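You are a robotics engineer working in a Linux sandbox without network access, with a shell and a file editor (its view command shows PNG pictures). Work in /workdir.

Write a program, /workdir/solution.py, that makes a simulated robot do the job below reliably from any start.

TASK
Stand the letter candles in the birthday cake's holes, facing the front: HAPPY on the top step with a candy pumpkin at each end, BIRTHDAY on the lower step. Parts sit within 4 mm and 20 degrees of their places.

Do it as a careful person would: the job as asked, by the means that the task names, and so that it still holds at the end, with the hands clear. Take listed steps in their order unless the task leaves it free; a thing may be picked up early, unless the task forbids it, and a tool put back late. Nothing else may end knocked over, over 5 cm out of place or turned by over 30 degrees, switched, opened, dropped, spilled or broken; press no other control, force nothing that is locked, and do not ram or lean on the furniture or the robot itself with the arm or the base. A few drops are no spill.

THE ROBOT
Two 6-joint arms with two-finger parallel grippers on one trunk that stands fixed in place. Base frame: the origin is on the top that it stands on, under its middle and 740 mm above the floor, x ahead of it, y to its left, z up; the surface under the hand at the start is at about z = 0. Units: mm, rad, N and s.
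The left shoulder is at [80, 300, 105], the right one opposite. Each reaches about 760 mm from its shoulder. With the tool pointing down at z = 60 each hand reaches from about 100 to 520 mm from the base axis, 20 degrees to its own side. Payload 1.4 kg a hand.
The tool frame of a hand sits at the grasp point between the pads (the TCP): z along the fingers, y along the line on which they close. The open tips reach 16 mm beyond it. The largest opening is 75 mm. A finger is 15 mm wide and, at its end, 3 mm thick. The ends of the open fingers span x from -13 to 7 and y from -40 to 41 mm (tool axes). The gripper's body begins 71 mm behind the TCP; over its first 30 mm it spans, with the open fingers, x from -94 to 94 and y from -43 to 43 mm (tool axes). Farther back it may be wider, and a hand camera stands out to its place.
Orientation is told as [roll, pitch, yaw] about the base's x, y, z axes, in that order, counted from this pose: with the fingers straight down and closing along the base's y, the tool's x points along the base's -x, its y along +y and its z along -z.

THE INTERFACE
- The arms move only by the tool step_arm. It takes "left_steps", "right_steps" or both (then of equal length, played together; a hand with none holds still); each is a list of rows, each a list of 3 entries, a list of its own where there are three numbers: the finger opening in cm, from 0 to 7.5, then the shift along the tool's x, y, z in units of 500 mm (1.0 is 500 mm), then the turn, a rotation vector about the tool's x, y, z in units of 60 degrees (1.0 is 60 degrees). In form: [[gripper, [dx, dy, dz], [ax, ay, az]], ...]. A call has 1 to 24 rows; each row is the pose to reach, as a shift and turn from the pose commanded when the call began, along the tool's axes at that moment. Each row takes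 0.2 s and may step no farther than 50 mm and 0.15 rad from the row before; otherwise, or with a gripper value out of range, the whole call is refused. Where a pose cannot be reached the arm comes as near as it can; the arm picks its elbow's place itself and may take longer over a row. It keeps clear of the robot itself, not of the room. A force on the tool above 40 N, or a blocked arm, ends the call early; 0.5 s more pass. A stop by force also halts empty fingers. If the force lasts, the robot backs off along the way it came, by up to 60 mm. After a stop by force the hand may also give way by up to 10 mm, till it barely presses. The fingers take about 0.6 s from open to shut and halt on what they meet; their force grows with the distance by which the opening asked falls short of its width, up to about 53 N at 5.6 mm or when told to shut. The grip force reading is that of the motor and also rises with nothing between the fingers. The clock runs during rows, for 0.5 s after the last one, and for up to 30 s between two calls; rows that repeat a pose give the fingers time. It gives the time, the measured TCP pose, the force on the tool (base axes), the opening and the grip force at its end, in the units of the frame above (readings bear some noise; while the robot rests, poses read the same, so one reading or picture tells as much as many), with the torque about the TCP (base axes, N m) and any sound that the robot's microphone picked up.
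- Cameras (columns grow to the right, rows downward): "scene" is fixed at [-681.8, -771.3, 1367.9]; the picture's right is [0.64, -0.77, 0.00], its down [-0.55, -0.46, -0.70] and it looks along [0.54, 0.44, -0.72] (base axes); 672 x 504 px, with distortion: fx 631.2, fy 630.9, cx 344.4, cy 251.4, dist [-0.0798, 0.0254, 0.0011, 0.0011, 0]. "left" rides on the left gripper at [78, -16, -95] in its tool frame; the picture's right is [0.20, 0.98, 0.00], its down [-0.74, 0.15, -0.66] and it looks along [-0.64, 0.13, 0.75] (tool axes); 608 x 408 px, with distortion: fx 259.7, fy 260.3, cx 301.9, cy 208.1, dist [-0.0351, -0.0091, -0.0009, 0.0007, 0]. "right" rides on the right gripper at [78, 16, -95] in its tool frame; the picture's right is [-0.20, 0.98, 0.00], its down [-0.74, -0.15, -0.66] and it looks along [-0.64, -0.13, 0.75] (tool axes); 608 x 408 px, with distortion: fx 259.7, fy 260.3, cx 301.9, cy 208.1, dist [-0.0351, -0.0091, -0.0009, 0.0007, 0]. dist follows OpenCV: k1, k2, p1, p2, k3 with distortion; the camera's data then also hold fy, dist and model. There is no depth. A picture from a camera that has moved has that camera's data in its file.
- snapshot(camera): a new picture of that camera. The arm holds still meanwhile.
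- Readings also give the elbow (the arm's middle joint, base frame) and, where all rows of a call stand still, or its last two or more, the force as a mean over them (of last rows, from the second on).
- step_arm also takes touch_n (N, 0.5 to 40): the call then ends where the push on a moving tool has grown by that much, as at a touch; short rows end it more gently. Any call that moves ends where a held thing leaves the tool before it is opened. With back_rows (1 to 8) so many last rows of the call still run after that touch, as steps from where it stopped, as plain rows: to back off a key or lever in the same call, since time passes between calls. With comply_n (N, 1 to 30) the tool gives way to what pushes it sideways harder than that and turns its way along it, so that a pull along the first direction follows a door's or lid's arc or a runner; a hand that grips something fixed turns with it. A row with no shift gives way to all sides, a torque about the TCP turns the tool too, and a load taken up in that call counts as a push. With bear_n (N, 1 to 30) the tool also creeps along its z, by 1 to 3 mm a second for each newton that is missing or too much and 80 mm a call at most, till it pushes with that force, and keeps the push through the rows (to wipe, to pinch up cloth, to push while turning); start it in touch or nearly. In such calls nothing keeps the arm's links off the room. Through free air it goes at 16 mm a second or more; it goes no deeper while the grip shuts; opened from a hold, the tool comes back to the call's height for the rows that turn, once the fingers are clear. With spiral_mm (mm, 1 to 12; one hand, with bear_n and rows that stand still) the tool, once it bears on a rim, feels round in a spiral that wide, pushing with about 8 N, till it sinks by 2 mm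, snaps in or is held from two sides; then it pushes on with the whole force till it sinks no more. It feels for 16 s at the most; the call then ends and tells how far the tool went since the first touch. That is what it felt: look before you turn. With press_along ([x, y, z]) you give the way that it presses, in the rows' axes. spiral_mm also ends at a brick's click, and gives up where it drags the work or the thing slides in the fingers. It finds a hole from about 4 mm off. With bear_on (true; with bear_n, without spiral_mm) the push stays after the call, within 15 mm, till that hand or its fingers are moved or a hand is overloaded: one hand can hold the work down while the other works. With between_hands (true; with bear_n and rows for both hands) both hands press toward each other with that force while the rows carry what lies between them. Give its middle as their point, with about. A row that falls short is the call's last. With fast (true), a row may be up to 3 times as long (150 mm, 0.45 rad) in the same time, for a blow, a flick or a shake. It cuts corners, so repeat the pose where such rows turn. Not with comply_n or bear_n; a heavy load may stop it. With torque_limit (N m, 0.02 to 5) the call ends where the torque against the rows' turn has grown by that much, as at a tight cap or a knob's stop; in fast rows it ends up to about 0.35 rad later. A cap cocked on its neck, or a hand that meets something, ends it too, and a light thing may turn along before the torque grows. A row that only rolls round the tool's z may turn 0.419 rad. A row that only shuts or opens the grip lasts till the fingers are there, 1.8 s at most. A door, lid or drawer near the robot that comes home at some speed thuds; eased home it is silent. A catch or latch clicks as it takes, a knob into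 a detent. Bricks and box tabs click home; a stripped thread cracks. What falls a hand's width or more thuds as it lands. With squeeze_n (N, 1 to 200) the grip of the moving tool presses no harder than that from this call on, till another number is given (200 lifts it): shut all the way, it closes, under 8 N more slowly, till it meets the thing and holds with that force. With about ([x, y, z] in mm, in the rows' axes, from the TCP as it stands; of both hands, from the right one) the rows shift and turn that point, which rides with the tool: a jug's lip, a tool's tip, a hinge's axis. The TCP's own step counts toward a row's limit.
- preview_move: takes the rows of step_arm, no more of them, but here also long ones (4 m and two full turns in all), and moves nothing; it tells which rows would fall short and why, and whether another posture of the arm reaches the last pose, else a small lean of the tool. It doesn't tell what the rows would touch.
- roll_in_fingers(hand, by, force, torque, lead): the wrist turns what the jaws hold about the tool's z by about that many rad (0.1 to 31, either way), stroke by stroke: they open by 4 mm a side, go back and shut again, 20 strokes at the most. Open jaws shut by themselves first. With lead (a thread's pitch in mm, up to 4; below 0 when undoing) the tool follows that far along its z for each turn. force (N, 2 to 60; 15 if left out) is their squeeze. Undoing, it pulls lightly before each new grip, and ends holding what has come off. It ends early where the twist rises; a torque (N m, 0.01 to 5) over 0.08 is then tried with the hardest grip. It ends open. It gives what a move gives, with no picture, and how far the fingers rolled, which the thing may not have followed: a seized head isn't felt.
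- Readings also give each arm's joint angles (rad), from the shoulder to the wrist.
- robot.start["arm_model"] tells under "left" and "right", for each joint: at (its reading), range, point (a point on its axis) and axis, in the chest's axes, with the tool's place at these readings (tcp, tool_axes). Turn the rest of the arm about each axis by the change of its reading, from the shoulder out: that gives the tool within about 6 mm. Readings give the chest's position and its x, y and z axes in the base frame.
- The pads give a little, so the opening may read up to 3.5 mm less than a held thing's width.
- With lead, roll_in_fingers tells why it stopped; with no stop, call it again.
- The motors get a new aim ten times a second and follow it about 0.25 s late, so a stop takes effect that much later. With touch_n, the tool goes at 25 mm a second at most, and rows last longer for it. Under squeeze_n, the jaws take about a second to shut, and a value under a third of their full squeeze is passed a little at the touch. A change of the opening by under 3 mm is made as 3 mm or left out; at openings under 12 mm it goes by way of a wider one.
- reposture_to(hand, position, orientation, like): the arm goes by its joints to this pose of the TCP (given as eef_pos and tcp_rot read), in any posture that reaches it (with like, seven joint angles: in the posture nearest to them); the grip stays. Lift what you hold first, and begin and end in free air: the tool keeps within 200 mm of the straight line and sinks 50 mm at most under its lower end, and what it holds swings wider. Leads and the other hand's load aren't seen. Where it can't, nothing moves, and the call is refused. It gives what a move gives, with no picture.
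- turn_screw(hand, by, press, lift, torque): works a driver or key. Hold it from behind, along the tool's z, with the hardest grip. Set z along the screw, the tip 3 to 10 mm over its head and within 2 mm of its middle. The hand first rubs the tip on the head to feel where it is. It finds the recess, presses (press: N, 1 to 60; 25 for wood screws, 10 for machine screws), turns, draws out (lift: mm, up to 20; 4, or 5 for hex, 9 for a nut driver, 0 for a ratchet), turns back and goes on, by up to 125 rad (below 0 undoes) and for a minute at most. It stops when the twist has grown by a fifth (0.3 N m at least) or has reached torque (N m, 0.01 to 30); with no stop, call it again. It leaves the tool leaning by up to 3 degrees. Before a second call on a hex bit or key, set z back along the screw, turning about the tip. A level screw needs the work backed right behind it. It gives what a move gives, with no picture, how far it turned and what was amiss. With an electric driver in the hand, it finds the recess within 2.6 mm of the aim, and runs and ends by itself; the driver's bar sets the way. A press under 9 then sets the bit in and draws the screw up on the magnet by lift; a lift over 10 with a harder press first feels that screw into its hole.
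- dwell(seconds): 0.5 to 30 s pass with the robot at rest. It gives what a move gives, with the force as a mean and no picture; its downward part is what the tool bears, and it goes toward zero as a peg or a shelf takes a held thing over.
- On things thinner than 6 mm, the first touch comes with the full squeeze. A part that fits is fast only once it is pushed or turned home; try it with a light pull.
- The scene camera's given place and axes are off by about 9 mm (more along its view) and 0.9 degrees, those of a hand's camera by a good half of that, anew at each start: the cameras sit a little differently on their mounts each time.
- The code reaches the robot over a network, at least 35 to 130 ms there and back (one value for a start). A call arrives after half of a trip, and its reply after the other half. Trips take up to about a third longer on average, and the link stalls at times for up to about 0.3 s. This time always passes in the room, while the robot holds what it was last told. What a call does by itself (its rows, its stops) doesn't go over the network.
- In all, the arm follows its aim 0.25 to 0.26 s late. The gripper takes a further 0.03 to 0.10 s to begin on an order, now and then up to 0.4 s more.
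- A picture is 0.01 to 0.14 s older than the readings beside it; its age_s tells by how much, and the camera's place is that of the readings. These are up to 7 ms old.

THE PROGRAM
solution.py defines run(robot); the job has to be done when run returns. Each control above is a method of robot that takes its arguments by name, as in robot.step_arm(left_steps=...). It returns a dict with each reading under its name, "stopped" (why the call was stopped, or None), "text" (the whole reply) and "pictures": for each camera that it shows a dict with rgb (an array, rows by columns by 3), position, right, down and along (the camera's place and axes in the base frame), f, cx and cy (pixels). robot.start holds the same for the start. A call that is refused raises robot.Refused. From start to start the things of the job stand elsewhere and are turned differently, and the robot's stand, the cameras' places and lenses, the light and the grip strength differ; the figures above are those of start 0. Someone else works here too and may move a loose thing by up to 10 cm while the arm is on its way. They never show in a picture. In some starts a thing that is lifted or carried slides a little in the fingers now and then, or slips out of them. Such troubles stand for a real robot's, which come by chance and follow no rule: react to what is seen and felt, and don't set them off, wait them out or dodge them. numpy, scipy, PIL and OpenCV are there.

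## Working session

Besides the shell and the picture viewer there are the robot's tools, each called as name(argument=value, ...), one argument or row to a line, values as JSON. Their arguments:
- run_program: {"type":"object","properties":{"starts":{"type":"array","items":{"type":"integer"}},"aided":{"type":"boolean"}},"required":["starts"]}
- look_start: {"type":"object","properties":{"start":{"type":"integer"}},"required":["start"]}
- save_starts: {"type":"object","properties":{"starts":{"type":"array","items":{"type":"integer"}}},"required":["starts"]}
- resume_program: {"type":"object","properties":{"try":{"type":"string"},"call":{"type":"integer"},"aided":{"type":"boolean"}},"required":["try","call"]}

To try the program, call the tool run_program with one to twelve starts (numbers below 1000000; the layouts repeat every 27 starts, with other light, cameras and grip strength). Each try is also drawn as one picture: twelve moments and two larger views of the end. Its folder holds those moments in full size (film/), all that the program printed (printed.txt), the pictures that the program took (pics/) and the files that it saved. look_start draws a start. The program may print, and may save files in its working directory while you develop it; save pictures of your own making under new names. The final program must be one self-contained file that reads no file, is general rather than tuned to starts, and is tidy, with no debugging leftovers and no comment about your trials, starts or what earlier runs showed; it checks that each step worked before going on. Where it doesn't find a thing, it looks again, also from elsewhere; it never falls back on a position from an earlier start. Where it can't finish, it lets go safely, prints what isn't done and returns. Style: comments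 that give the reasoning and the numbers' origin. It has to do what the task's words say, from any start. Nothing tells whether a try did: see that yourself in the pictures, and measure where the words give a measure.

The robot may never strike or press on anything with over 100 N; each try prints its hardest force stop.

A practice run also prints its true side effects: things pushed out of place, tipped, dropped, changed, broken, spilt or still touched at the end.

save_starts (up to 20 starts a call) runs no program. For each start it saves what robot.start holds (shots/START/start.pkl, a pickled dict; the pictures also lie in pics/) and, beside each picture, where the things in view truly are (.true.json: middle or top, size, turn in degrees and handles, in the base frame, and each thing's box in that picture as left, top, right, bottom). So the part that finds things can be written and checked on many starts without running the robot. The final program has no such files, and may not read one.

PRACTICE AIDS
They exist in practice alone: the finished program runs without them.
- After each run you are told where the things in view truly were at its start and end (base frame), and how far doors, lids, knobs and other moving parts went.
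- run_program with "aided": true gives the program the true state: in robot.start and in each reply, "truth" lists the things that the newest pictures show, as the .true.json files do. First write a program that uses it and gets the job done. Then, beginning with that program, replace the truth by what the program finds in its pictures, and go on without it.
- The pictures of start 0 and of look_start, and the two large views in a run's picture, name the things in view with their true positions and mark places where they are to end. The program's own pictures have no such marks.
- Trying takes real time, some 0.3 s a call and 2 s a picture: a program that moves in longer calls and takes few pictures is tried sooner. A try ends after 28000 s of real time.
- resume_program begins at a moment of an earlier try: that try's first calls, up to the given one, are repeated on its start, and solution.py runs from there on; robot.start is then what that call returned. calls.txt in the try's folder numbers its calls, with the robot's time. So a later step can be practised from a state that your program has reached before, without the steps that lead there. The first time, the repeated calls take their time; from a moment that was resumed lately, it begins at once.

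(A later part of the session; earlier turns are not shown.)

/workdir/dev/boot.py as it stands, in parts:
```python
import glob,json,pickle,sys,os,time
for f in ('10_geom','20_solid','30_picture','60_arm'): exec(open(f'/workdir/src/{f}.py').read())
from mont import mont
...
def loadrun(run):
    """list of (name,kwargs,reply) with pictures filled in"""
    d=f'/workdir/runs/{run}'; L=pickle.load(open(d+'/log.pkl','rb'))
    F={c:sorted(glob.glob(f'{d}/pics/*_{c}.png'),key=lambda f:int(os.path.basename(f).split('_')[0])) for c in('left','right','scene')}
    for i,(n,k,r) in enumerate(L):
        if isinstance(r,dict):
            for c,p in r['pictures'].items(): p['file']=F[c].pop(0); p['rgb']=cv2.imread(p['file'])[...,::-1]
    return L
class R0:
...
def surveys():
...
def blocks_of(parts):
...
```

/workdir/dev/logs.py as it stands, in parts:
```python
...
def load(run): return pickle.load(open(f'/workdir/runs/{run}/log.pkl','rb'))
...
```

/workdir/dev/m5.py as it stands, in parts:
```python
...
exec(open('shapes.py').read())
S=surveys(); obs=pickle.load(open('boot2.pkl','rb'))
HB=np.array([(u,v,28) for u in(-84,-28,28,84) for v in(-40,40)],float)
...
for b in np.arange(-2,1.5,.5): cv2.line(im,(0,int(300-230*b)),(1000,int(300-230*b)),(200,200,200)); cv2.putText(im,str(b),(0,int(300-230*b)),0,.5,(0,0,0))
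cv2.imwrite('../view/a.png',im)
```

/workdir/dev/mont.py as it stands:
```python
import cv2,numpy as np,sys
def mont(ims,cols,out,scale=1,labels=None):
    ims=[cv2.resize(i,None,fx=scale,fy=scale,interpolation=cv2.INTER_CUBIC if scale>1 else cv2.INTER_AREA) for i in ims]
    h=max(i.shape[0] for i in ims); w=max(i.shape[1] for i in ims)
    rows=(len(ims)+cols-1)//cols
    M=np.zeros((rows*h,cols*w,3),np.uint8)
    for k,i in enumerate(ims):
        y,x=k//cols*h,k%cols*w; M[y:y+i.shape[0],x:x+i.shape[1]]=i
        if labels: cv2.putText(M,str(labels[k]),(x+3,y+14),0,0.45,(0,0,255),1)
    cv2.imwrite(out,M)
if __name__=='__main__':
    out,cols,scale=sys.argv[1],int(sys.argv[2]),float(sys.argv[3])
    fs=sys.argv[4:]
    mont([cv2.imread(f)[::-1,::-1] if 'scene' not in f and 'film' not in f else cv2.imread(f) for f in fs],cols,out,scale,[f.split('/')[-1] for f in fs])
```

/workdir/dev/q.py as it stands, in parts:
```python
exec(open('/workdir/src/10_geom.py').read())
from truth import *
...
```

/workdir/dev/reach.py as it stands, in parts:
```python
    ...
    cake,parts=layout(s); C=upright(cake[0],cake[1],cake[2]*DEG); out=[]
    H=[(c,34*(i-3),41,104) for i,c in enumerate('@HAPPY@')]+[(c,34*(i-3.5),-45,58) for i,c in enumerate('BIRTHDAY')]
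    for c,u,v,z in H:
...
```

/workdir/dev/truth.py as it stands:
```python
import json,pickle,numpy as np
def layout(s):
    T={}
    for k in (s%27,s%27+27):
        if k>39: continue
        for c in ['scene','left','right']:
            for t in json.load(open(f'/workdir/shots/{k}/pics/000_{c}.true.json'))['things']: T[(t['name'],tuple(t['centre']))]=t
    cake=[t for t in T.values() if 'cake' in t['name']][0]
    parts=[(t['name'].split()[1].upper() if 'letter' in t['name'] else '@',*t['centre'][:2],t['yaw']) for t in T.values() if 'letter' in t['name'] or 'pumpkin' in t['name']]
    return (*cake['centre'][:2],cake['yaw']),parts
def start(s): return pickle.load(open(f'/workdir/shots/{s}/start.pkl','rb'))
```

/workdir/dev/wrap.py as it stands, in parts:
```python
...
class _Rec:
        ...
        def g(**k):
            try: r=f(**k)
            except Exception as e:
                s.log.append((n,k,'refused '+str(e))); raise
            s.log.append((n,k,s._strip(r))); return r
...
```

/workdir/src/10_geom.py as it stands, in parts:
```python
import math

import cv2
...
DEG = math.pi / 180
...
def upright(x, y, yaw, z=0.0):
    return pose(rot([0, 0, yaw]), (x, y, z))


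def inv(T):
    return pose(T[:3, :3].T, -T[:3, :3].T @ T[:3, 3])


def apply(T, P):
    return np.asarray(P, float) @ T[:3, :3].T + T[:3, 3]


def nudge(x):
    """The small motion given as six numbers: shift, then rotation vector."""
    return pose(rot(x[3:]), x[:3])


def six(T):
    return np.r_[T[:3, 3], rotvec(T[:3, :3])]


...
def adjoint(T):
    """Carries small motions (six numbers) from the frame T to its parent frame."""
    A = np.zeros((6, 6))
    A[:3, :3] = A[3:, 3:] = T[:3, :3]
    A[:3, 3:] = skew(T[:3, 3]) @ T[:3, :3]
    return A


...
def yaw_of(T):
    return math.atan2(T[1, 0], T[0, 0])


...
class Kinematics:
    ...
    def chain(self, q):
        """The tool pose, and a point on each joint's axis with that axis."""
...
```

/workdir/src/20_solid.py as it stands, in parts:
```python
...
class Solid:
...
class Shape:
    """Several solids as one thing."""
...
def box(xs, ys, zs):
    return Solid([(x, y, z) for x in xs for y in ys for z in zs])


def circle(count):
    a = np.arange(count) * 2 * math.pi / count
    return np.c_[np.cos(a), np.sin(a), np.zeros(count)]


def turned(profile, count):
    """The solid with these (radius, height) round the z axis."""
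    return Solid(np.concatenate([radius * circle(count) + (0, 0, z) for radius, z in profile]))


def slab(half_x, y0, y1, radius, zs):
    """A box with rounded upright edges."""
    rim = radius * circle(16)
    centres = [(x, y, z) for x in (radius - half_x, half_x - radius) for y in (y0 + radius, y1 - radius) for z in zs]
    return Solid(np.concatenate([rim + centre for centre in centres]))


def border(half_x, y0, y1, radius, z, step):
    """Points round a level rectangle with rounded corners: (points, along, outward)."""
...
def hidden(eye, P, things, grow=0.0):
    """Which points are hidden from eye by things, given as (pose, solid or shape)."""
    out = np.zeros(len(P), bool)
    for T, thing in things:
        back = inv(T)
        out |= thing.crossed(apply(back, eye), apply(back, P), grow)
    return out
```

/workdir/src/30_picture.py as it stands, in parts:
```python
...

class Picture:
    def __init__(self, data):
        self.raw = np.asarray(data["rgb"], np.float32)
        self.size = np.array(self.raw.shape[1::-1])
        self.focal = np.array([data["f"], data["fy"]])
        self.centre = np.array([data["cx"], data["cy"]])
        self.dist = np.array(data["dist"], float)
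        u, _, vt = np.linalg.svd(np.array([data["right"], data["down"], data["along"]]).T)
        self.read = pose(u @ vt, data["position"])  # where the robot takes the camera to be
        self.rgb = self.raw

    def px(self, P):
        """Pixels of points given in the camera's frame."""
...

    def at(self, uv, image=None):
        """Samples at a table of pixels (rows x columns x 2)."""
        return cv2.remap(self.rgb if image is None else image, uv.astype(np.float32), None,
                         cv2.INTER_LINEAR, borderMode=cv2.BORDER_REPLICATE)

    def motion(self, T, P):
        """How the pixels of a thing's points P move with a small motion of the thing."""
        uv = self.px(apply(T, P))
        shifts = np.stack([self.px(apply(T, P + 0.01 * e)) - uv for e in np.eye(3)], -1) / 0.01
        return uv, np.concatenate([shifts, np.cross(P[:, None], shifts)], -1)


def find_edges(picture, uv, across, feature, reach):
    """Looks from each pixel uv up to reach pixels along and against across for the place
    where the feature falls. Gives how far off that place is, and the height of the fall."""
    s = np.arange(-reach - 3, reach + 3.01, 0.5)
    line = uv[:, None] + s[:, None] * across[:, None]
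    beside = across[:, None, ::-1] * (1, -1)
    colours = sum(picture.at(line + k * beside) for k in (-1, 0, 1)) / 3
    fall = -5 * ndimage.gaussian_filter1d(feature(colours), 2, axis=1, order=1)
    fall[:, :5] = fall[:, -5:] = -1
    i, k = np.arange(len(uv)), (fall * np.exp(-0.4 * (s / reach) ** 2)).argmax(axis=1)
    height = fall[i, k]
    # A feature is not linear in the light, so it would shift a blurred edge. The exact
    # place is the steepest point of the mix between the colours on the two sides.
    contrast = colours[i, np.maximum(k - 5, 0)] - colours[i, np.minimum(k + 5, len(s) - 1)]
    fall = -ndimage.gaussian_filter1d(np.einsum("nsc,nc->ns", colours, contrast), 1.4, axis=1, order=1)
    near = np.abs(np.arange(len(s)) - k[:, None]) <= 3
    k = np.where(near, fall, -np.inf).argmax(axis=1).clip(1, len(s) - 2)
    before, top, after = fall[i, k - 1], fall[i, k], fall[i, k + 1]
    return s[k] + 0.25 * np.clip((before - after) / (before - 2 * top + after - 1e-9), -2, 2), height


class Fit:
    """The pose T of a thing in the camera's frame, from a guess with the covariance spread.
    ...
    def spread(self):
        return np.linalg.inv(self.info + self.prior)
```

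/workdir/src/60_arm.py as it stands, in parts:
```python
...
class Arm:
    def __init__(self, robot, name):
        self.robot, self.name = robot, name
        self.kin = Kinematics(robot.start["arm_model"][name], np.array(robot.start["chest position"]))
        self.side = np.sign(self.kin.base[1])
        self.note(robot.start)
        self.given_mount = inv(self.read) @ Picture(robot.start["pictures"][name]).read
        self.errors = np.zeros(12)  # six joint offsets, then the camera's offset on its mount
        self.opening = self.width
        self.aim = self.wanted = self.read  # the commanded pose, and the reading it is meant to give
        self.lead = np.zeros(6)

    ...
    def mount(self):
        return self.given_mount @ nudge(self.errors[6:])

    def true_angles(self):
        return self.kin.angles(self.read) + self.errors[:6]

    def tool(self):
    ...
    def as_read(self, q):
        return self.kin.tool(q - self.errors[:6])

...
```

View /workdir/view/a.png

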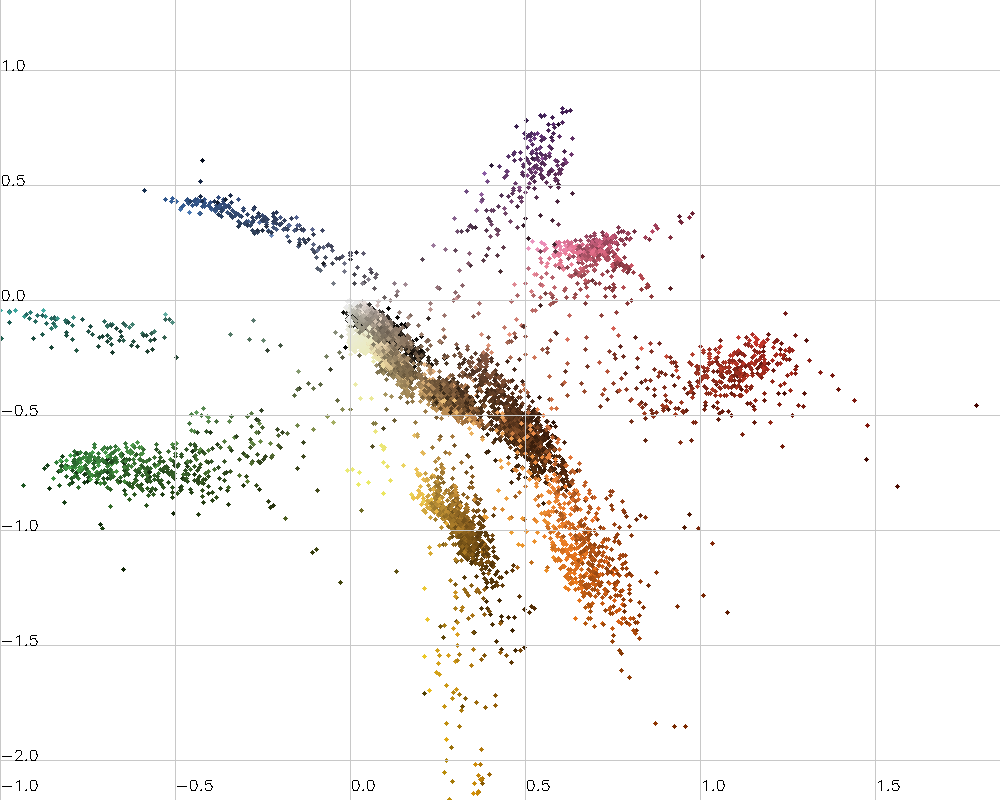

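```bash
cd /workdir && python - <<'EOF'
s=open('src/30_picture.py').read()
s=s.replace('''class Picture:
    def __init__(self, data):
        self.raw = np.asarray(data["rgb"], np.float32)
        self.size = np.array(self.raw.shape[1::-1])
''','''# Colours as log(red/green), log(blue/green) and log(green), the first two counted from
# the gripper's grey: their middle and their scatter, measured on the things themselves.
COLOURS = {
    "grey": ((0.00, 0.02, 5.1), (0.06, 0.06, 0.45)),
    "dark": ((0.00, 0.00, 3.6), (0.08, 0.08, 0.45)),
    "cream": ((0.02, -0.14, 5.3), (0.06, 0.06, 0.30)),
    "wood": ((0.21, -0.33, 4.85), (0.07, 0.07, 0.33)),
    "stripe": ((0.42, -0.50, 4.0), (0.08, 0.10, 0.30)),
    "gold": ((0.24, -0.82, 4.75), (0.09, 0.16, 0.35)),
    "orange": ((0.61, -1.05, 4.6), (0.12, 0.25, 0.38)),
    "yellow": ((0.25, -1.60, 4.9), (0.10, 0.40, 0.35)),
    "brown": ((0.36, -0.30, 3.95), (0.08, 0.08, 0.33)),
    "red": ((1.00, -0.22, 3.9), (0.20, 0.13, 0.38)),
    "pink": ((0.62, 0.31, 4.45), (0.13, 0.10, 0.38)),
    "purple": ((0.44, 0.67, 4.1), (0.12, 0.16, 0.38)),
    "blue": ((-0.38, 0.46, 4.4), (0.15, 0.12, 0.38)),
    "teal": ((-0.80, -0.02, 4.65), (0.25, 0.12, 0.38)),
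    "green": ((-0.66, -0.61, 4.55), (0.22, 0.14, 0.42)),
}


def chroma(rgb):
    light = np.log(rgb + 8)  # the 8 keeps the grain of dark pixels from swinging the ratios
    return np.stack([light[..., 0] - light[..., 1], light[..., 2] - light[..., 1], light[..., 1]], -1)


class Picture:
    def __init__(self, data):
        self.rgb = np.asarray(data["rgb"], np.float32)
        self.size = np.array(self.rgb.shape[1::-1])
''')
s=s.replace('''        self.rgb = self.raw

''','''
    @functools.cached_property
    def features(self):
        """For each colour, how likely each pixel is to be of it."""
        colour = chroma(cv2.GaussianBlur(self.rgb, (0, 0), 0.6))
        gripper = colour[-70:, 200:-200]  # its body fills the middle of the picture's lower edge
        colour[..., :2] -= np.median(gripper[..., :2], axis=(0, 1))
        odds = {}
        for name, (middle, scatter) in COLOURS.items():
            off = cv2.transform(colour, np.c_[np.eye(3), -np.array(middle)] / np.array(scatter)[:, None])
            odds[name] = (1 + cv2.transform(off * off, np.ones((1, 3))) / 4) ** -3
        total = sum(odds.values())
        features = {name: value / total for name, value in odds.items()}
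        features["shade"] = -0.8 * colour[..., 2]
        features["ring"] = 0.8 * (colour[..., 0] - colour[..., 1] - colour[..., 2])
        return features

''')
s=s.replace('''    colours = sum(picture.at(line + k * beside) for k in (-1, 0, 1)) / 3
    fall = -5 * ndimage.gaussian_filter1d(feature(colours), 2, axis=1, order=1)
''','''    colours, value = (sum(sample(image, line + k * beside) for k in (-1, 0, 1)) / 3
                      for image in (picture.rgb, picture.features[feature]))
    fall = -5 * ndimage.gaussian_filter1d(value, 2, axis=1, order=1)
''')
a=s.index('    def at(self'); b=s.index('    def motion(')
s=s[:a]+s[b:]
s=s.replace('''def find_edges(''','''def sample(image, uv):
    """The image at a table of pixels (rows x columns x 2)."""
    return cv2.remap(image, uv.astype(np.float32), None, cv2.INTER_LINEAR, borderMode=cv2.BORDER_REPLICATE)


def find_edges(''')
open('src/30_picture.py','w').write(s)
s=open('src/10_geom.py').read()
s=s.replace('import math\n','import functools\nimport math\n',1)
open('src/10_geom.py','w').write(s)
EOF
cat > src/40_models.py <<'EOF'


# --------------------------------------------------------------------------------------
# The shapes of the things, measured in close pictures. Each stands at z = 0 with its
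# x along its rows of holes (the way the words read) and its y toward its back.
# --------------------------------------------------------------------------------------

HERE = np.eye(4)
UP = np.array([0.0, 0.0, 1.0])


def select(group, keep):
    return tuple(column[keep] for column in group[:3]) + group[3:]


def facing(eye, P, outward):
    """The cosine between each outward direction and the way to eye."""
    return np.sum((eye - P) * outward, axis=1) / np.linalg.norm(eye - P, axis=1)


def plate_outline(eye, rim, foot):
    """The outline of a plate: its top edge on the far sides, its foot on the near ones."""
    P, along, outward = rim
    P = P.copy()
    P[facing(eye, P, outward) > 0, 2] = foot
    return P, along, outward


def rings(holes, radius):
    outward = np.tile(circle(8), (len(holes), 1))
    return np.repeat(holes, 8, axis=0) + radius * outward, np.cross(UP, outward), outward


class Cake:
    name = "cake"
    turn = 2 * math.pi  # the turn after which it looks the same
    holes = np.array([(34 * (i - 3), 42, 104) for i in range(7)]
                     + [(34 * (i - 3.5), -44, 58) for i in range(8)], float)
    tiers = [slab(130, 5, 79, 12, (58, 104)), slab(147.5, -90, 90, 12, (6, 58))]
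    shape = Shape(tiers + [box((-160, 160), (-105, 105), (0, 6.5))], 1000)
    stripes = [border(130, 5, 79, 12, 84.3, 8), border(147.5, -90, 90, 12, 38, 8)]  # their upper edges
    board = border(159.8, -104.7, 104.7, 4, 6.7, 10)
    # For the search: colour, height, (half length, front, back) of an area, and its weight
    areas = [("gold", 6, (160, -105, 105), 3), ("gold", 6, (140, -85, 85), -3), ("gold", 6, (185, -130, 130), -1),
             ("stripe", 24, (156, -99, 99), 3), ("stripe", 24, (138, -81, 81), -3),
             ("stripe", 72, (139, -4, 88), 3), ("stripe", 72, (121, 14, 70), -3),
             ("cream", 104, (130, 5, 79), 0.4), ("cream", 58, (147, -90, 0), 0.4)]

    def edges(self, eye, free):
        tiers = [(HERE, tier) for tier in self.tiers]
        groups = []
        for P, along, outward in self.stripes:
            groups.append(select((P, along, np.tile(UP, (len(P), 1)), "stripe"), facing(eye, P, outward) > 0.3))
        board = plate_outline(eye, self.board, 1.3)
        groups.append(select(board + ("gold",), ~hidden(eye, board[0], tiers, 3)))
        ring = rings(self.holes[free], 5.4)
        groups.append(select(ring + ("ring",), ~hidden(eye, ring[0] + 4 * UP, tiers, 3)))
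        return groups


class Block:
    name = "block"
    turn = math.pi
    holes = np.array([(x, y, 28) for y in (-40, 40) for x in (-84, -28, 28, 84)], float)
    shape = Shape([slab(120, -75, 75, 8, (0, 28))], 1000)
    rim = border(120, -74.8, 74.8, 8.3, 28, 7)
    areas = [("wood", 14, (124, -79, 79), 2.5), ("wood", 14, (155, -110, 110), -1.5)]

    def edges(self, eye, free):
        return [plate_outline(eye, self.rim, 0) + ("wood",),
                rings(self.holes[free], 2.75) + ("shade",)]


def bowl(top, bottom, straight, widest):
    a = np.linspace(0, math.pi, 7)
    arc = np.c_[straight + (widest - straight) * np.sin(a), (top + bottom + (top - bottom) * np.cos(a)) / 2]
    return [(-8.8, top), *arc, (-8.8, bottom)]


def stroke(a, b):
    """A stroke of a letter: 4.4 mm wide with round ends, 9 mm thick, cut off by the foot."""
    a, b = np.array(a, float), np.array(b, float)
    along = (b - a) / np.linalg.norm(b - a)
    rim = 2.2 * circle(8)[:, :2] @ np.array([along, (-along[1], along[0])])
    return Solid([(x, y, max(z, 4)) for x, z in np.r_[a + rim, b + rim] for y in (-4.5, 4.5)])


SPIKE = 22.0  # its length under each part
TIP = np.array([0.0, 0.0, -SPIKE])


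class Letter:
    thickness = 9.0
    grip_height = 30.0
    bulk = box((-11, 11), (-4.5, 4.5), (0, 40))

    def __init__(self, name, colour, symmetric, *lines):
        self.name, self.colour, self.symmetric = name, colour, symmetric
        self.shape = Shape([stroke(a, b) for line in lines for a, b in zip(line, line[1:])], 1.7)


class Pumpkin:
    name, colour, symmetric = "pumpkin", "orange", True
    thickness = 26.0
    grip_height = 21.0
    shape = Shape([turned([(13 * math.cos(a), 10.5 + 10.5 * math.sin(a)) for a in np.linspace(-1.25, 1.25, 9)], 20)], 5)
    bulk = turned([(8, 0), (13, 6), (13, 15), (3, 27)], 8)


STEM = [(-8.8, 4), (-8.8, 37.8)]
KINDS = {kind.name: kind for kind in (
    Letter("H", "red", True, STEM, [(8.8, 4), (8.8, 37.8)], [(-8.8, 22.3), (8.8, 22.3)]),
    Letter("A", "blue", True, [(-8.8, 4), (0, 37.8), (8.8, 4)], [(-5, 18), (5, 18)]),
    Letter("P", "green", False, STEM, bowl(37.8, 21, 1, 8.8)),
    Letter("Y", "purple", True, [(0, 4), (0, 22)], [(-8.8, 37.8), (0, 22), (8.8, 37.8)]),
    Letter("B", "pink", False, STEM, bowl(37.8, 23, 0, 6.8), bowl(23, 7, 1.5, 8.8)),
    Letter("I", "teal", True, [(0, 7), (0, 37.8)], [(-5, 7), (5, 7)], [(-5, 37.8), (5, 37.8)]),
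    Letter("R", "yellow", False, STEM, bowl(37.8, 22, 1, 8.4), [(-0.5, 22), (8.8, 4)]),
    Letter("T", "brown", True, [(0, 4), (0, 37.8)], [(-8.8, 37.8), (8.8, 37.8)]),
    Letter("D", "orange", False, STEM, bowl(37.8, 7, -2, 8.8)),
    Pumpkin())}

# What belongs in each of the cake's holes, and the order that the card behind it shows:
# HAPPY, the pumpkins, BIRTHDAY.
WANTED = ["pumpkin", *"HAPPY", "pumpkin", *"BIRTHDAY"]
ORDER = [1, 2, 3, 4, 5, 0, 6, *range(7, 15)]


@functools.cache
def gripper(opening):
    """The solids of a hand in its tool frame. A finger is a pyramid with an upright face
    toward the camera and a back that slants away at 43 degrees."""
    tip = [(6, 0, 16.3), (6, 2.9, 16.1), (-4.5, 0, 16.4), (-4.5, 1.5, 16.1)]
    kink = [(6, 0, -10.7), (6, 7.7, -10.7), (-30, 0, -10.7), (-30, 3, -10.7)]
    root = [(x, y, z) for x in (6, -63) for y in (0, 24) for z in (-48, -71) if (x, y, z) != (-63, 24, -48)]
    fingers = [Solid([(x, side * (opening / 2 + y), z) for x, y, z in corners])
               for side in (1, -1) for corners in (tip + kink, kink + root)]
    return fingers + [box((-94, 6), (-43, 43), (-101, -62))]


def finger_edges(opening):
    """Points on the fingers' outlines in the tool frame: (points, along, outward, feature)."""
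    lines = [((6, 2.93, 16.09), (6, 7.68, -10.69), (0, 1, 0), 8),
             ((6, 7.68, -10.69), (6, 23.02, -47.42), (0, 1, 0), 10),
             ((-4.49, 0, 16.39), (-18.45, 0.24, 1.81), (0, -1, 0), 8),
             ((-18.45, 0.24, 1.81), (-48.25, 2.35, -31.1), (0, -1, 0), 8),
             ((6, 0.4, 16.09), (6, 1.9, 16.09), (0, 0, 1), 3),
             ((4.5, 0.1, 16.13), (-3.5, 0.1, 16.36), (0, 0, 1), 4)]
    rows = []
    for a, b, outward, count in lines:
        a, run = np.add(a, (0, opening / 2, 0)), np.subtract(b, a)
        for side in (1, -1):
            rows += [np.array([a + t * run, run, outward]) * (1, side, 1) for t in np.linspace(0.1, 0.9, count)]
    return (*np.array(rows).transpose(1, 0, 2), "shade")
EOF
cat > src/70_world.py <<'EOF'


# --------------------------------------------------------------------------------------
# What is where. The arms' readings are off by degrees, so the offsets of their joints and
# cameras are worked out together with the places of the things, from all sightings so far.
# --------------------------------------------------------------------------------------

def spread_of(*sigmas):
    return np.diag(np.square(sigmas))


class Thing:
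    """The cake or a block. Each time it is found moved, it gets a new place."""

    def __init__(self, model):
        self.model = model
        self.place = None  # x, y, yaw

    @property
    def pose(self):
        return upright(*self.place)


class World:
    # How far the joints and the cameras' mounts are off at most starts, by the task's figures
    ERRORS = np.r_[[2.2 * DEG] * 6, [4.5] * 3, [0.35 * DEG] * 3, [SAG * DEG] * 3]

    def __init__(self, arms):
        self.arms = arms
        self.places, self.sightings = [], []
        self.cake, self.blocks, self.parts = Thing(Cake()), [], []
        self.spread = np.diag(np.tile(self.ERRORS, len(arms)) ** 2)

    def predict(self, arm, angles, place):
        """A thing's pose in an arm's camera (of the tool, without place), how it depends on
        the unknowns, and the covariance that play in the joints and the fit add to it."""
        count = len(self.ERRORS)
        J = np.zeros((6, count * len(self.arms) + 3 * len(self.places)))
        own = J[:, count * self.arms.index(arm):]
        tool, points, axes = arm.kin.chain(angles + arm.offsets(angles))
        where = tool if place is None else upright(*place)
        T = inv(tool @ arm.mount) @ where
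        own[:, 6:12] = -adjoint(inv(T))
        if place is not None:
            own[:, :6] = -adjoint(inv(where)) @ np.c_[np.cross(points, axes), axes].T
            own[:, 12:15] = own[:, 1:4] * arm.loads(angles)
            column = count * len(self.arms) + 3 * [p is place for p in self.places].index(True)
            J[:2, column:column + 2], J[5, column + 2] = where[:2, :2].T, 1
        play = own[:, :12] * np.r_[[JIT * DEG] * 6, [0.25] * 3, [0.04 * DEG] * 3]
        return T, J, play @ play.T

    def record(self, view, place, fit):
        """Adds a sighting and solves for all the unknowns again (Gauss-Newton)."""
        self.sightings.append((view.arm, view.angles, place, fit))
        count = len(self.ERRORS)
        for _ in range(3):
            now = np.concatenate([arm.errors for arm in self.arms] + [np.zeros(3)] * len(self.places))
            sigma = np.concatenate([self.ERRORS] * len(self.arms) + [(100, 100, 1)] * len(self.places))
            A, b = np.diag(sigma ** -2.0), -now / sigma ** 2
            for arm, angles, where, seen in self.sightings:
                T, J, play = self.predict(arm, angles, where)
                soften = np.linalg.inv(np.eye(6) + seen.info @ play)
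                A += J.T @ soften @ seen.info @ J
                b += J.T @ soften @ (seen.pull - seen.info @ six(inv(seen.T) @ T))
            self.spread = np.linalg.inv(A)
            step = self.spread @ b
            for i, arm in enumerate(self.arms):
                arm.errors += step[count * i:count * (i + 1)]
            for where, change in zip(self.places, step[count * len(self.arms):].reshape(-1, 3)):
                where += change

    def new_place(self, T, sigma=100.0):
        self.places.append(np.array([T[0, 3], T[1, 3], yaw_of(T)]))
        self.spread = np.pad(self.spread, (0, 3))
        self.spread[-3:, -3:] = spread_of(sigma, sigma, sigma / 100)
        return self.places[-1]

    def expect(self, view, place):
        T, J, play = self.predict(view.arm, view.angles, place)
        return T, J @ self.spread @ J.T + play
EOF
python - <<'EOF'
s=open('/workdir/src/60_arm.py').read()
s=s.replace("np.zeros(12)  # six joint offsets, then the camera's offset on its mount","np.zeros(15)  # offsets of six joints and of the camera, and three joints' sag")
s=s.replace("nudge(self.errors[6:])","nudge(self.errors[6:12])")
s=s.replace('''    def true_angles(self):
        return self.kin.angles(self.read) + self.errors[:6]
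''','''    @staticmethod
    def loads(q):
        """The weight's lever on the shoulder, the elbow and the wrist's bend, each about 1."""
        upper, fore, hand = np.sin(np.cumsum(q[1:4]))
        return np.array([upper + 0.7 * fore - 0.3 * hand, fore - 0.5 * hand, -hand])

    def offsets(self, q):
        return self.errors[:6] + np.r_[0, self.errors[12:] * self.loads(q), 0, 0]

    def true_angles(self):
        q = self.kin.angles(self.read)
        return q + self.offsets(q)
''')
s=s.replace("return self.kin.tool(q - self.errors[:6])","return self.kin.tool(q - self.offsets(q - self.offsets(q)))")
open('/workdir/src/60_arm.py','w').write(s)
s=open('/workdir/dev/boot.py').read()
s=s.replace("for f in ('10_geom','20_solid','30_picture','60_arm')","SAG=float(os.environ.get('SAG',0.5)); JIT=0.08\nfor f in sorted(x[:-3] for x in os.listdir('/workdir/src') if x.endswith('.py'))").replace('pic.raw','pic.rgb')
open('/workdir/dev/boot.py','w').write(s)
EOF
cd dev && cat > m6.py <<'EOF'
from boot import *
S=surveys(); obs=pickle.load(open('boot2.pkl','rb'))
class V: pass
def cam_spread(T,mm,deg):
    A=adjoint(inv(T)); return A@np.diag([mm**2]*3+[(deg*DEG)**2]*3)@A.T
if not os.path.exists('fits.pkl'):
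  fits={}
  for s,(st,pics) in S.items():
    arms={h:Arm(R0(st),h) for h in('left','right')}; fits[s]=[]
    for h,a in arms.items():
        pic=Picture(st['pictures'][h]); T=inv(a.given_mount); f=Fit(pic,T,adjoint(inv(T))@spread_of(4.5,4.5,4.5,.006,.006,.006)@adjoint(inv(T)).T,lambda eye:[finger_edges(a.width)])
        fits[s].append((h,a.kin.angles(a.read),'tool',f)); a.errors[6:12]=six(T@inv(f.T)); print(s,h,f.met,f.seen,a.errors[6:9],end=' | ')
    for s_,h,i,n,T in obs:
        if s_!=s: continue
        pic=Picture(pics[i][1]); a=arms[h]; occ=[(inv(T)@inv(a.mount),g) for g in gripper(round(pics[i][2]))]
        m=Cake() if n=='cake' else Block(); free=list(range(15)) if n=='cake' else []
        f=Fit(pic,T,cam_spread(T,1,.3),lambda eye:[select(g,~hidden(eye,g[0],occ,2)) for g in m.edges(eye,free)])
        if f.share>0.6 and f.met>30: fits[s].append((h,a.kin.angles(pic.read@inv(a.given_mount)),n,f))
    print(np.percentile([f[3].share for f in fits[s]],[0,20,50]))
  pickle.dump(fits,open('fits.pkl','wb'))
fits=pickle.load(open('fits.pkl','rb'))
for sag in (0.001,0.5,1.5):
  World.ERRORS[12:]=sag*DEG; allr=[]
  for s,(st,pics) in S.items():
    arms={h:Arm(R0(st),h) for h in('left','right')}; w=World(list(arms.values())); pl={'tool':None}; cake,parts=layout(s); B=blocks_of(parts); tr={'cake':upright(cake[0],cake[1],cake[2]*DEG),'b0':B[0],'b1':B[1]}
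    for h,q,n,f in fits[s]:
        if n not in pl: pl[n]=w.new_place(tr[n])
        w.sightings.append((arms[h],q,pl[n],f))
    v=V(); v.arm,v.angles,p,f=w.sightings.pop(); w.record(v,p,f)
    R=[]
    for a,q,p,f in w.sightings:
        if p is None: continue
        T,J,play=w.predict(a,q,p); e=six(inv(f.T)@T); Pi=np.linalg.inv(f.info+np.linalg.inv(25*play)); x=Pi@(f.pull-f.info@e); x=adjoint(inv(a.mount@T).dot(np.eye(4)) if 0 else a.mount@T)@x
        R.append((np.linalg.norm(x[:3]),np.linalg.norm(x[3:])/DEG))
    allr+=R
    if sag==0.5: print(s,np.median(R,0),np.max(R,0),[(six(inv(tr[n])@upright(*pl[n]))[[0,1,5]]*[1,1,1/DEG]).round(1) for n in pl if n!='tool'],arms['left'].errors[12:]/DEG,arms['right'].errors[12:]/DEG)
  print(sag,np.percentile(allr,[50,90],axis=0).ravel())
EOF
time python m6.py
```

```text
55 left 82 82 [ -0.47  -3.97 -16.66] | 55 right 81 82 [ 0.82 -2.17  0.1 ] | [0.77 0.84 0.9 ]
56 left 73 82 [ 3.45 -2.67  9.13] | 56 right 81 82 [-0.03  1.07 -0.25] | [0.77 0.82 0.9 ]
58 left 81 82 [ 0.15  1.   -0.52] | 58 right 80 82 [-3.04  4.3  -1.74] | [0.8  0.85 0.93]
61 left 77 82 [0.84 4.69 5.4 ] | 61 right 82 82 [3.72 0.62 0.6 ] | [0.84 0.88 0.94]
63 left 76 82 [-1.5  -1.84 -3.35] | 63 right 82 82 [ 2.06 -4.74 -3.18] | [0.81 0.88 0.92]
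65 left 80 82 [ 2.55 -1.02  4.52] | 65 right 82 82 [-1.2   5.45 -1.16] | [0.66 0.89 0.96]
3 left 82 82 [ 0.75  2.11 -1.93] | 3 right 80 82 [ 0.71 -3.34 -5.6 ] | [0.62 0.74 0.84]
15 left 82 82 [ 1.01 -2.69 -8.31] | 15 right 81 82 [-1.2  -2.1  -0.45] | [0.84 0.97 0.99]
0.001 [1.35 0.32 3.04 0.57]
55 [1.38 0.33] [3.35 0.79] [array([-3.5, -2.3,  0.2]), array([-4.8, -4.2,  0.4]), array([-3.5,  2.4,  0.6])] [ 0.77 -0.09  0.49] [ 0.75 -0.09  0.31]
56 [4.01 0.39] [12.61  0.97] [array([-6.2, -4.2, -0.3]), array([-6.3, -1.4, -0.6]), array([-5.7, -1.1, -0.4])] [ 0.52  0.1  -0.03] [ 0.88  0.42 -1.32]
58 [1.02 0.25] [3.13 0.75] [array([2.2, 6.2, 0.2]), array([-4.4, -5. , -0.2]), array([-0.5, -4.8,  0.2])] [ 0.86 -0.07  0.36] [ 1.26 -0.03  0.37]
61 [1.03 0.26] [3.53 0.4 ] [array([18.4,  2.5,  0.1]), array([  3.3, -17.2,  -0.4]), array([  8.7, -16.3,   0.3])] [2.04 0.01 0.42] [0.52 0.02 0.38]
63 [1.05 0.25] [3.53 0.66] [array([12.6, 11.6, -1.5]), array([11.5, 24.3, -1.8]), array([14.9, -1.6, -1.8])] [ 1.29  0.01 -0.11] [ 1.14 -0.08 -0.05]
65 [1.   0.28] [3.97 0.49] [array([ 4.5,  0.2, -0.9]), array([-4.9, -5.3, -0.9]), array([ 4.3, -9.8, -0.7])] [ 0.8   0.03 -0.03] [1.25 0.05 0.11]
3 [1.4  0.31] [12.06  3.41] [array([ 8.6, 19. , -1.5]), array([13.9, -4. , -1.3]), array([ 9.3, -0.7, -1.6])] [-0.01  1.2  -0.36] [0.68 0.39 0.48]
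15 [1.03 0.16] [2.13 0.42] [array([ 1.6, -1.8,  1.2]), array([-1.3,  3.5,  0.8])] [0.1  0.21 0.45] [0.28 0.37 0.52]
0.5 [1.23 0.28 3.06 0.5 ]
1.5 [1.16 0.27 2.78 0.49]
real	0m38.160s
user	0m35.544s
sys	0m2.686s
```

```bash
cd /workdir/dev && cat > m7.py <<'EOF'
from boot import *
S=surveys(); fits=pickle.load(open('fits.pkl','rb'))
class V: pass
for s in (56,61,3):
    st,pics=S[s]
    arms={h:Arm(R0(st),h) for h in('left','right')}; w=World(list(arms.values())); pl={'tool':None}; cake,parts=layout(s); B=blocks_of(parts); tr={'cake':upright(cake[0],cake[1],cake[2]*DEG),'b0':B[0],'b1':B[1]}
    for h,q,n,f in fits[s]:
        if n not in pl: pl[n]=w.new_place(tr[n])
        w.sightings.append((arms[h],q,pl[n],f))
    v=V(); v.arm,v.angles,p,f=w.sightings.pop(); w.record(v,p,f); print(s,[(a.errors[:6]/DEG,a.errors[6:9]) for a in arms.values()])
    for k,((a,q,p,f),g) in enumerate(zip(w.sightings,fits[s])):
        T,J,play=w.predict(a,q,p); e=six(inv(f.T)@T); Pi=np.linalg.inv(f.info+np.linalg.inv(25*play)); x=Pi@(f.pull-f.info@e)
        so=np.linalg.inv(np.eye(6)+f.info@play); gr=so@(f.pull-f.info@e); chi=gr@np.linalg.solve(so@f.info+1e-9*np.eye(6),gr)
        if s!=3 or chi>25: print(' ',k,a.name[0],g[2],f.met,f.seen,x[:3].round(1),(x[3:]/DEG).round(2),round(chi))
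EOF
python m7.py
```

```text
56 [(array([ 1.11, -0.4 , -0.23,  0.94, -0.87, -3.63]), array([ 2.73, -3.96,  8.88])), (array([ 1.14, -5.51,  1.77, -0.73, -0.26, -3.18]), array([-0.02,  0.96,  0.4 ]))]
  0 l tool 73 82 [ 0.6  0.4 -0. ] [-0.19 -0.25 -0.06] 24
  1 r tool 81 82 [-0.6 -1.6 -0.1] [ 0.22 -0.24  0.22] 56
  2 l b0 60 71 [-1.3 -0.9  0.1] [-0.03  0.33 -0.03] 11
  3 l cake 147 159 [ 0.8 -4.7 -1.9] [-0.47  0.23 -0.1 ] 37
  4 l b0 91 98 [ 0.4 -0.  -0.8] [-0.15  0.14  0.09] 10
  5 l cake 162 178 [ 0.9 -0.5 -0.1] [-0.13 -0.06 -0.04] 3
  6 l cake 128 142 [2.1 0.7 1.2] [-0.21 -0.33 -0.01] 22
  7 l cake 132 134 [2.  1.6 1.4] [-0.03 -0.36  0.18] 15
  8 r b1 39 49 [-0.5 -5.6 -4. ] [-0.79  0.   -0.06] 50
  9 r cake 156 184 [-3.6 -0.3 -1.1] [-0.07 -0.09 -0.07] 61
  10 r b1 101 106 [-5.4 -0.6 -1.5] [0.04 0.13 0.27] 85
  11 r cake 168 180 [11.9 -0.7  0.7] [ 0.12  0.08 -0.17] 745
  12 r b1 44 53 [ 9.5 -2.4 -1.5] [ 0.05 -0.92 -0.3 ] 166
  13 r cake 127 166 [-14.5  -0.7   4.2] [-0.42  0.54  0.12] 558
  14 r cake 129 162 [-7.3  2.9  7.2] [-0.01  0.62 -0.07] 157
61 [(array([-0.2 , -1.15,  0.74,  3.94, -1.82,  2.3 ]), array([0.53, 3.67, 5.32])), (array([-0.26, -1.15,  1.16,  3.63,  1.12,  0.86]), array([4.26, 0.06, 0.87]))]
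  0 l tool 77 82 [ 0.  -0.4 -0. ] [-0.03 -0.27 -0.02] 11
  1 r tool 82 82 [-0.4  0.2  0. ] [ 0.1  -0.24  0.05] 9
  2 l cake 67 68 [-2.  -2.1 -1.8] [-0.24 -0.03  0.17] 12
  3 l b0 90 97 [-3.1 -0.  -0.8] [-0.14  0.27  0.26] 16
  4 l cake 73 73 [ 0.5 -2.1 -1.8] [-0.29 -0.18 -0.08] 12
  5 l b0 61 71 [ 1.8  0.4 -3.2] [-0.    0.12 -0.22] 29
  6 l cake 159 160 [0.2 0.9 1.7] [ 0.1  -0.03 -0.22] 9
  7 l b0 70 79 [ 0.3 -0.2  0. ] [-0.12  0.01  0.02] 1
  8 l cake 192 193 [0.4 1.4 2. ] [ 0.2 -0.1 -0.1] 13
  9 l b0 65 73 [ 0.6 -0.5 -0.5] [-0.08 -0.07  0.05] 2
  10 l cake 142 143 [1.6 1.2 1.4] [ 0.26 -0.15 -0.26] 14
  11 l b0 66 75 [-0.6 -1.9 -0.3] [-0.13  0.07  0.11] 5
  12 r cake 94 95 [-1.   0.9 -0.9] [ 0.12  0.02 -0.18] 3
  13 r b1 93 106 [ 0.3  1.  -0.3] [ 0.09 -0.18 -0.12] 8
  14 r cake 76 76 [-0.6  2.2 -1.3] [ 0.27 -0.04  0.02] 9
  15 r b1 71 80 [0.5 1.1 0.5] [ 0.24 -0.18 -0.03] 4
  16 r cake 123 123 [ 0.7 -0.3  0.5] [-0.12 -0.16  0.21] 8
  17 r b1 54 64 [-0.4 -0.5  0.2] [-0.02  0.04  0.02] 1
  18 r cake 138 147 [ 1.3 -0.7  0.8] [-0.22 -0.26  0.14] 14
  19 r b1 46 54 [-0.8 -0.7 -0.6] [-0.12 -0.02  0.1 ] 3
  20 r cake 118 124 [ 0.2 -0.3  0.8] [0.07 0.26 0.16] 6
  21 r b1 48 56 [ 2.4 -1.2 -0.4] [-0.14 -0.18 -0.17] 7
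3 [(array([-1.94,  0.97, -2.92, -2.63,  1.17, -2.37]), array([-0.9 ,  1.83, -2.4 ])), (array([-0.7 , -1.32,  0.09, -1.03, -2.57, -1.95]), array([ 1.89, -3.  , -5.6 ]))]
  0 l tool 82 82 [-0.4 -0.9 -0.9] [-0.09 -0.21  0.03] 26
  6 l b0 41 62 [ 1.4 -0.9  0.7] [-0.17  0.4   0.11] 38
  9 l cake 121 147 [ 0.9  0.2 -4.8] [ 3.4  -0.11 -0.15] 495
  10 l cake 48 49 [-1.5  5.1 -1.1] [0.35 0.13 0.3 ] 27
  12 l cake 98 116 [-0.9  0.2 -3. ] [ 2.03  0.24 -0.73] 171
  16 r cake 110 134 [ 0.8 -2.5  0.5] [-0.52 -0.11  0.  ] 27
  18 r cake 67 87 [-1.8 -2.8  0.3] [-0.5  -0.19  0.26] 28
  36 l cake 97 98 [-0.6 -2.7  0.3] [-0.6   0.1  -0.28] 29
  39 l cake 131 141 [0.1 0.2 1.5] [-0.57  0.03 -0.04] 44
```

```bash
cd /workdir/dev && cat > m8.py <<'EOF'
from boot import *
from cam import grid
S=surveys(); obs=pickle.load(open('boot2.pkl','rb'))
ims=[];lab=[]
for s,i in((3,26),(3,12),(61,4),(58,2)):
    pic=Picture(S[s][1][i][1]); im=np.ascontiguousarray(pic.rgb[::-1,::-1,::-1].astype(np.uint8)); im=cv2.resize(im,None,fx=1.3,fy=1.3,interpolation=cv2.INTER_CUBIC)
    for x in range(0,608,50): cv2.putText(im,str(x),(int(x*1.3),520),0,.35,(255,0,0)); im[-6:,int(x*1.3)]=(255,0,0)
    for y in range(0,408,50): cv2.putText(im,str(y),(8,int(y*1.3)+3),0,.35,(255,0,0)); im[int(y*1.3),:6]=(255,0,0)
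    ims.append(im); lab.append(f'{s} {i}')
mont(ims,2,'../view/a.png',1,lab)
EOF
python m8.py
```

```text
(no output)
```

View /workdir/view/a.png

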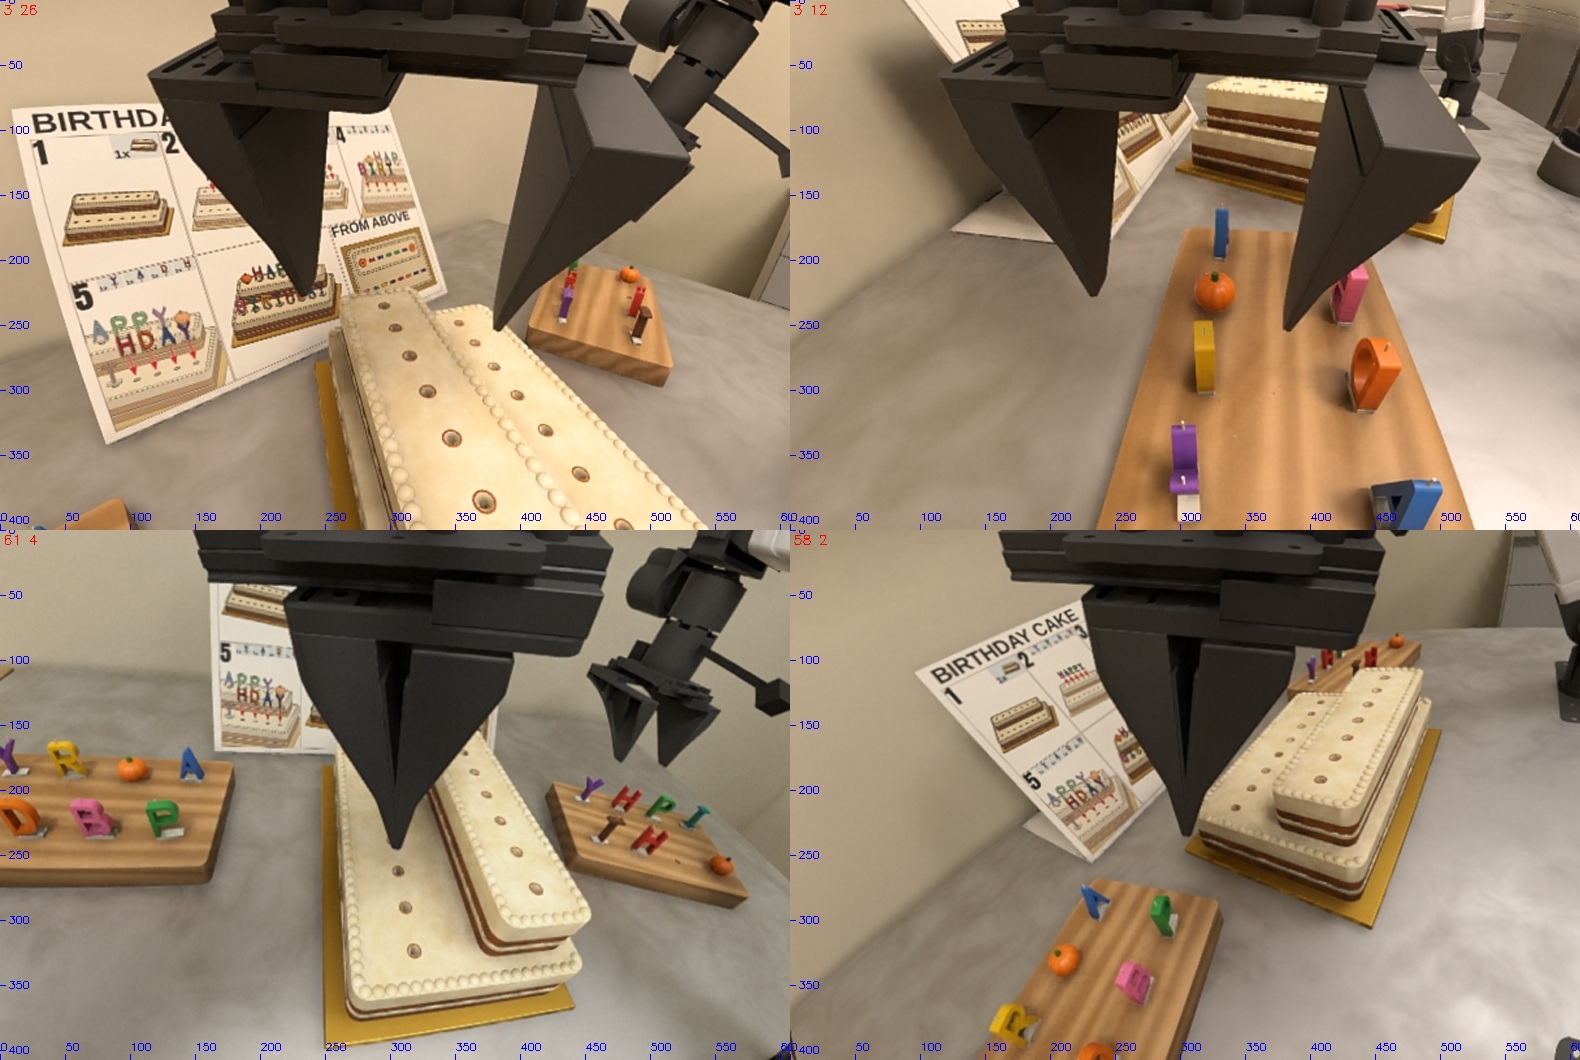

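```bash
cd /workdir/dev && cat > m9.py <<'EOF'
from boot import *
from scipy.optimize import least_squares
S=surveys(); obs=pickle.load(open('boot2.pkl','rb'))
def cam(s,i):
    T=[o[4] for o in obs if o[:1]==[s] and o[2]==i and o[3]=='cake'][0]; c=layout(s)[0]; return T@inv(upright(c[0],c[1],c[2]*DEG)),Picture(S[s][1][i][1])
T,pic=cam(3,26); uv=np.array([607,407])-np.array([(9.5,84),(81.5,341),(302,84),(344,225)])
def corners(x): return apply(upright(*x[:3]),[(sx*x[3],t*x[4]*math.sin(x[5]),t*x[4]*math.cos(x[5])) for sx in(-1,1) for t in(1,0)])
r=least_squares(lambda x:(pic.px(apply(T,corners(x)))-uv).ravel(),[520,0,-1.57,200,280,.3]); print(r.x,r.x[[2,5]]/DEG,r.fun,layout(3)[0])
T,pic=cam(58,2); uv=np.array([607,407])-np.array([(96,109),(233,255)]); g=r.x
r=least_squares(lambda x:(pic.px(apply(T,corners(np.r_[x[:2],-math.pi/2,g[3],x[2:]])[:2]))-uv).ravel(),[520,0,280,.3]); print(r.x,r.x[3]/DEG,r.fun,layout(58)[0])
for s in range(27):
    c,p=layout(s); B=blocks_of(p); print(s,np.round(c),[(round(b[0,3]-c[0]),round(b[1,3]-c[1])) for b in B],end='; ')
EOF
python m9.py
```

```text
[542.83  27.54  -1.59 212.98 300.07   0.5 ] [-90.96  28.4 ] [ 0.09 -1.29 -0.12  0.19  0.06  2.12 -0.21 -0.19] (333.0, 19.0, -23.0)
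[538.98  33.73 323.43   0.62] 35.308353328409176 [0. 0. 0. 0.] (327.0, 21.0, 90.0)
0 [266. -16. -91.] [(50, 302), (56, -320)]; 1 [380.  25. -86.] [(-9, 346), (15, -333)]; 2 [222.  26. -93.] [(53, 351), (45, -309)]; 3 [333.  19. -23.] [(44, 323), (36, -321)]; 4 [327.  21.  90.] [(52, 343), (59, -328)]; 5 [273. -28. -13.] [(37, 338), (40, -326)]; 6 [367. -82. -88.] [(17, 356), (51, -331)]; 7 [343. -14. 179.] [(58, 326), (12, -326)]; 8 [326.  50. -16.] [(53, 294), (58, -363)]; 9 [338. 119. -92.] [(23, 355), (18, -325)]; 10 [284.  31. -90.] [(-24, 310), (-11, -332)]; 11 [278.  11. -18.] [(112, 357), (126, -304)]; 12 [178.  25. -90.] [(34, 348), (57, -324)]; 13 [ 337. -101. -164.] [(26, 301), (45, -349)]; 14 [332. -67. -87.] [(79, 329), (7, -328)]; 15 [ 281.    8. -180.] [(35, 328), (49, -321)]; 16 [295.  38. -92.] [(17, 331), (30, -350)]; 17 [323.  22. -93.] [(54, 346), (84, -337)]; 18 [223. -14. -90.] [(50, 340), (21, -321)]; 19 [319. -20. -85.] [(71, 330), (57, -347)]; 20 [ 236.  -22. -174.] [(70, 299), (50, -391)]; 21 [ 341. -122.  -91.] [(52, 319), (16, -341)]; 22 [289. -74. -87.] [(63, 336), (52, -339)]; 23 [328.  91. -89.] [(81, 337), (55, -326)]; 24 [279. -25. -91.] [(54, 346), (66, -317)]; 25 [330.  71. -14.] [(39, 317), (61, -334)]; 26 [284. -75. -93.] [(77, 345), (36, -328)]; 
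```

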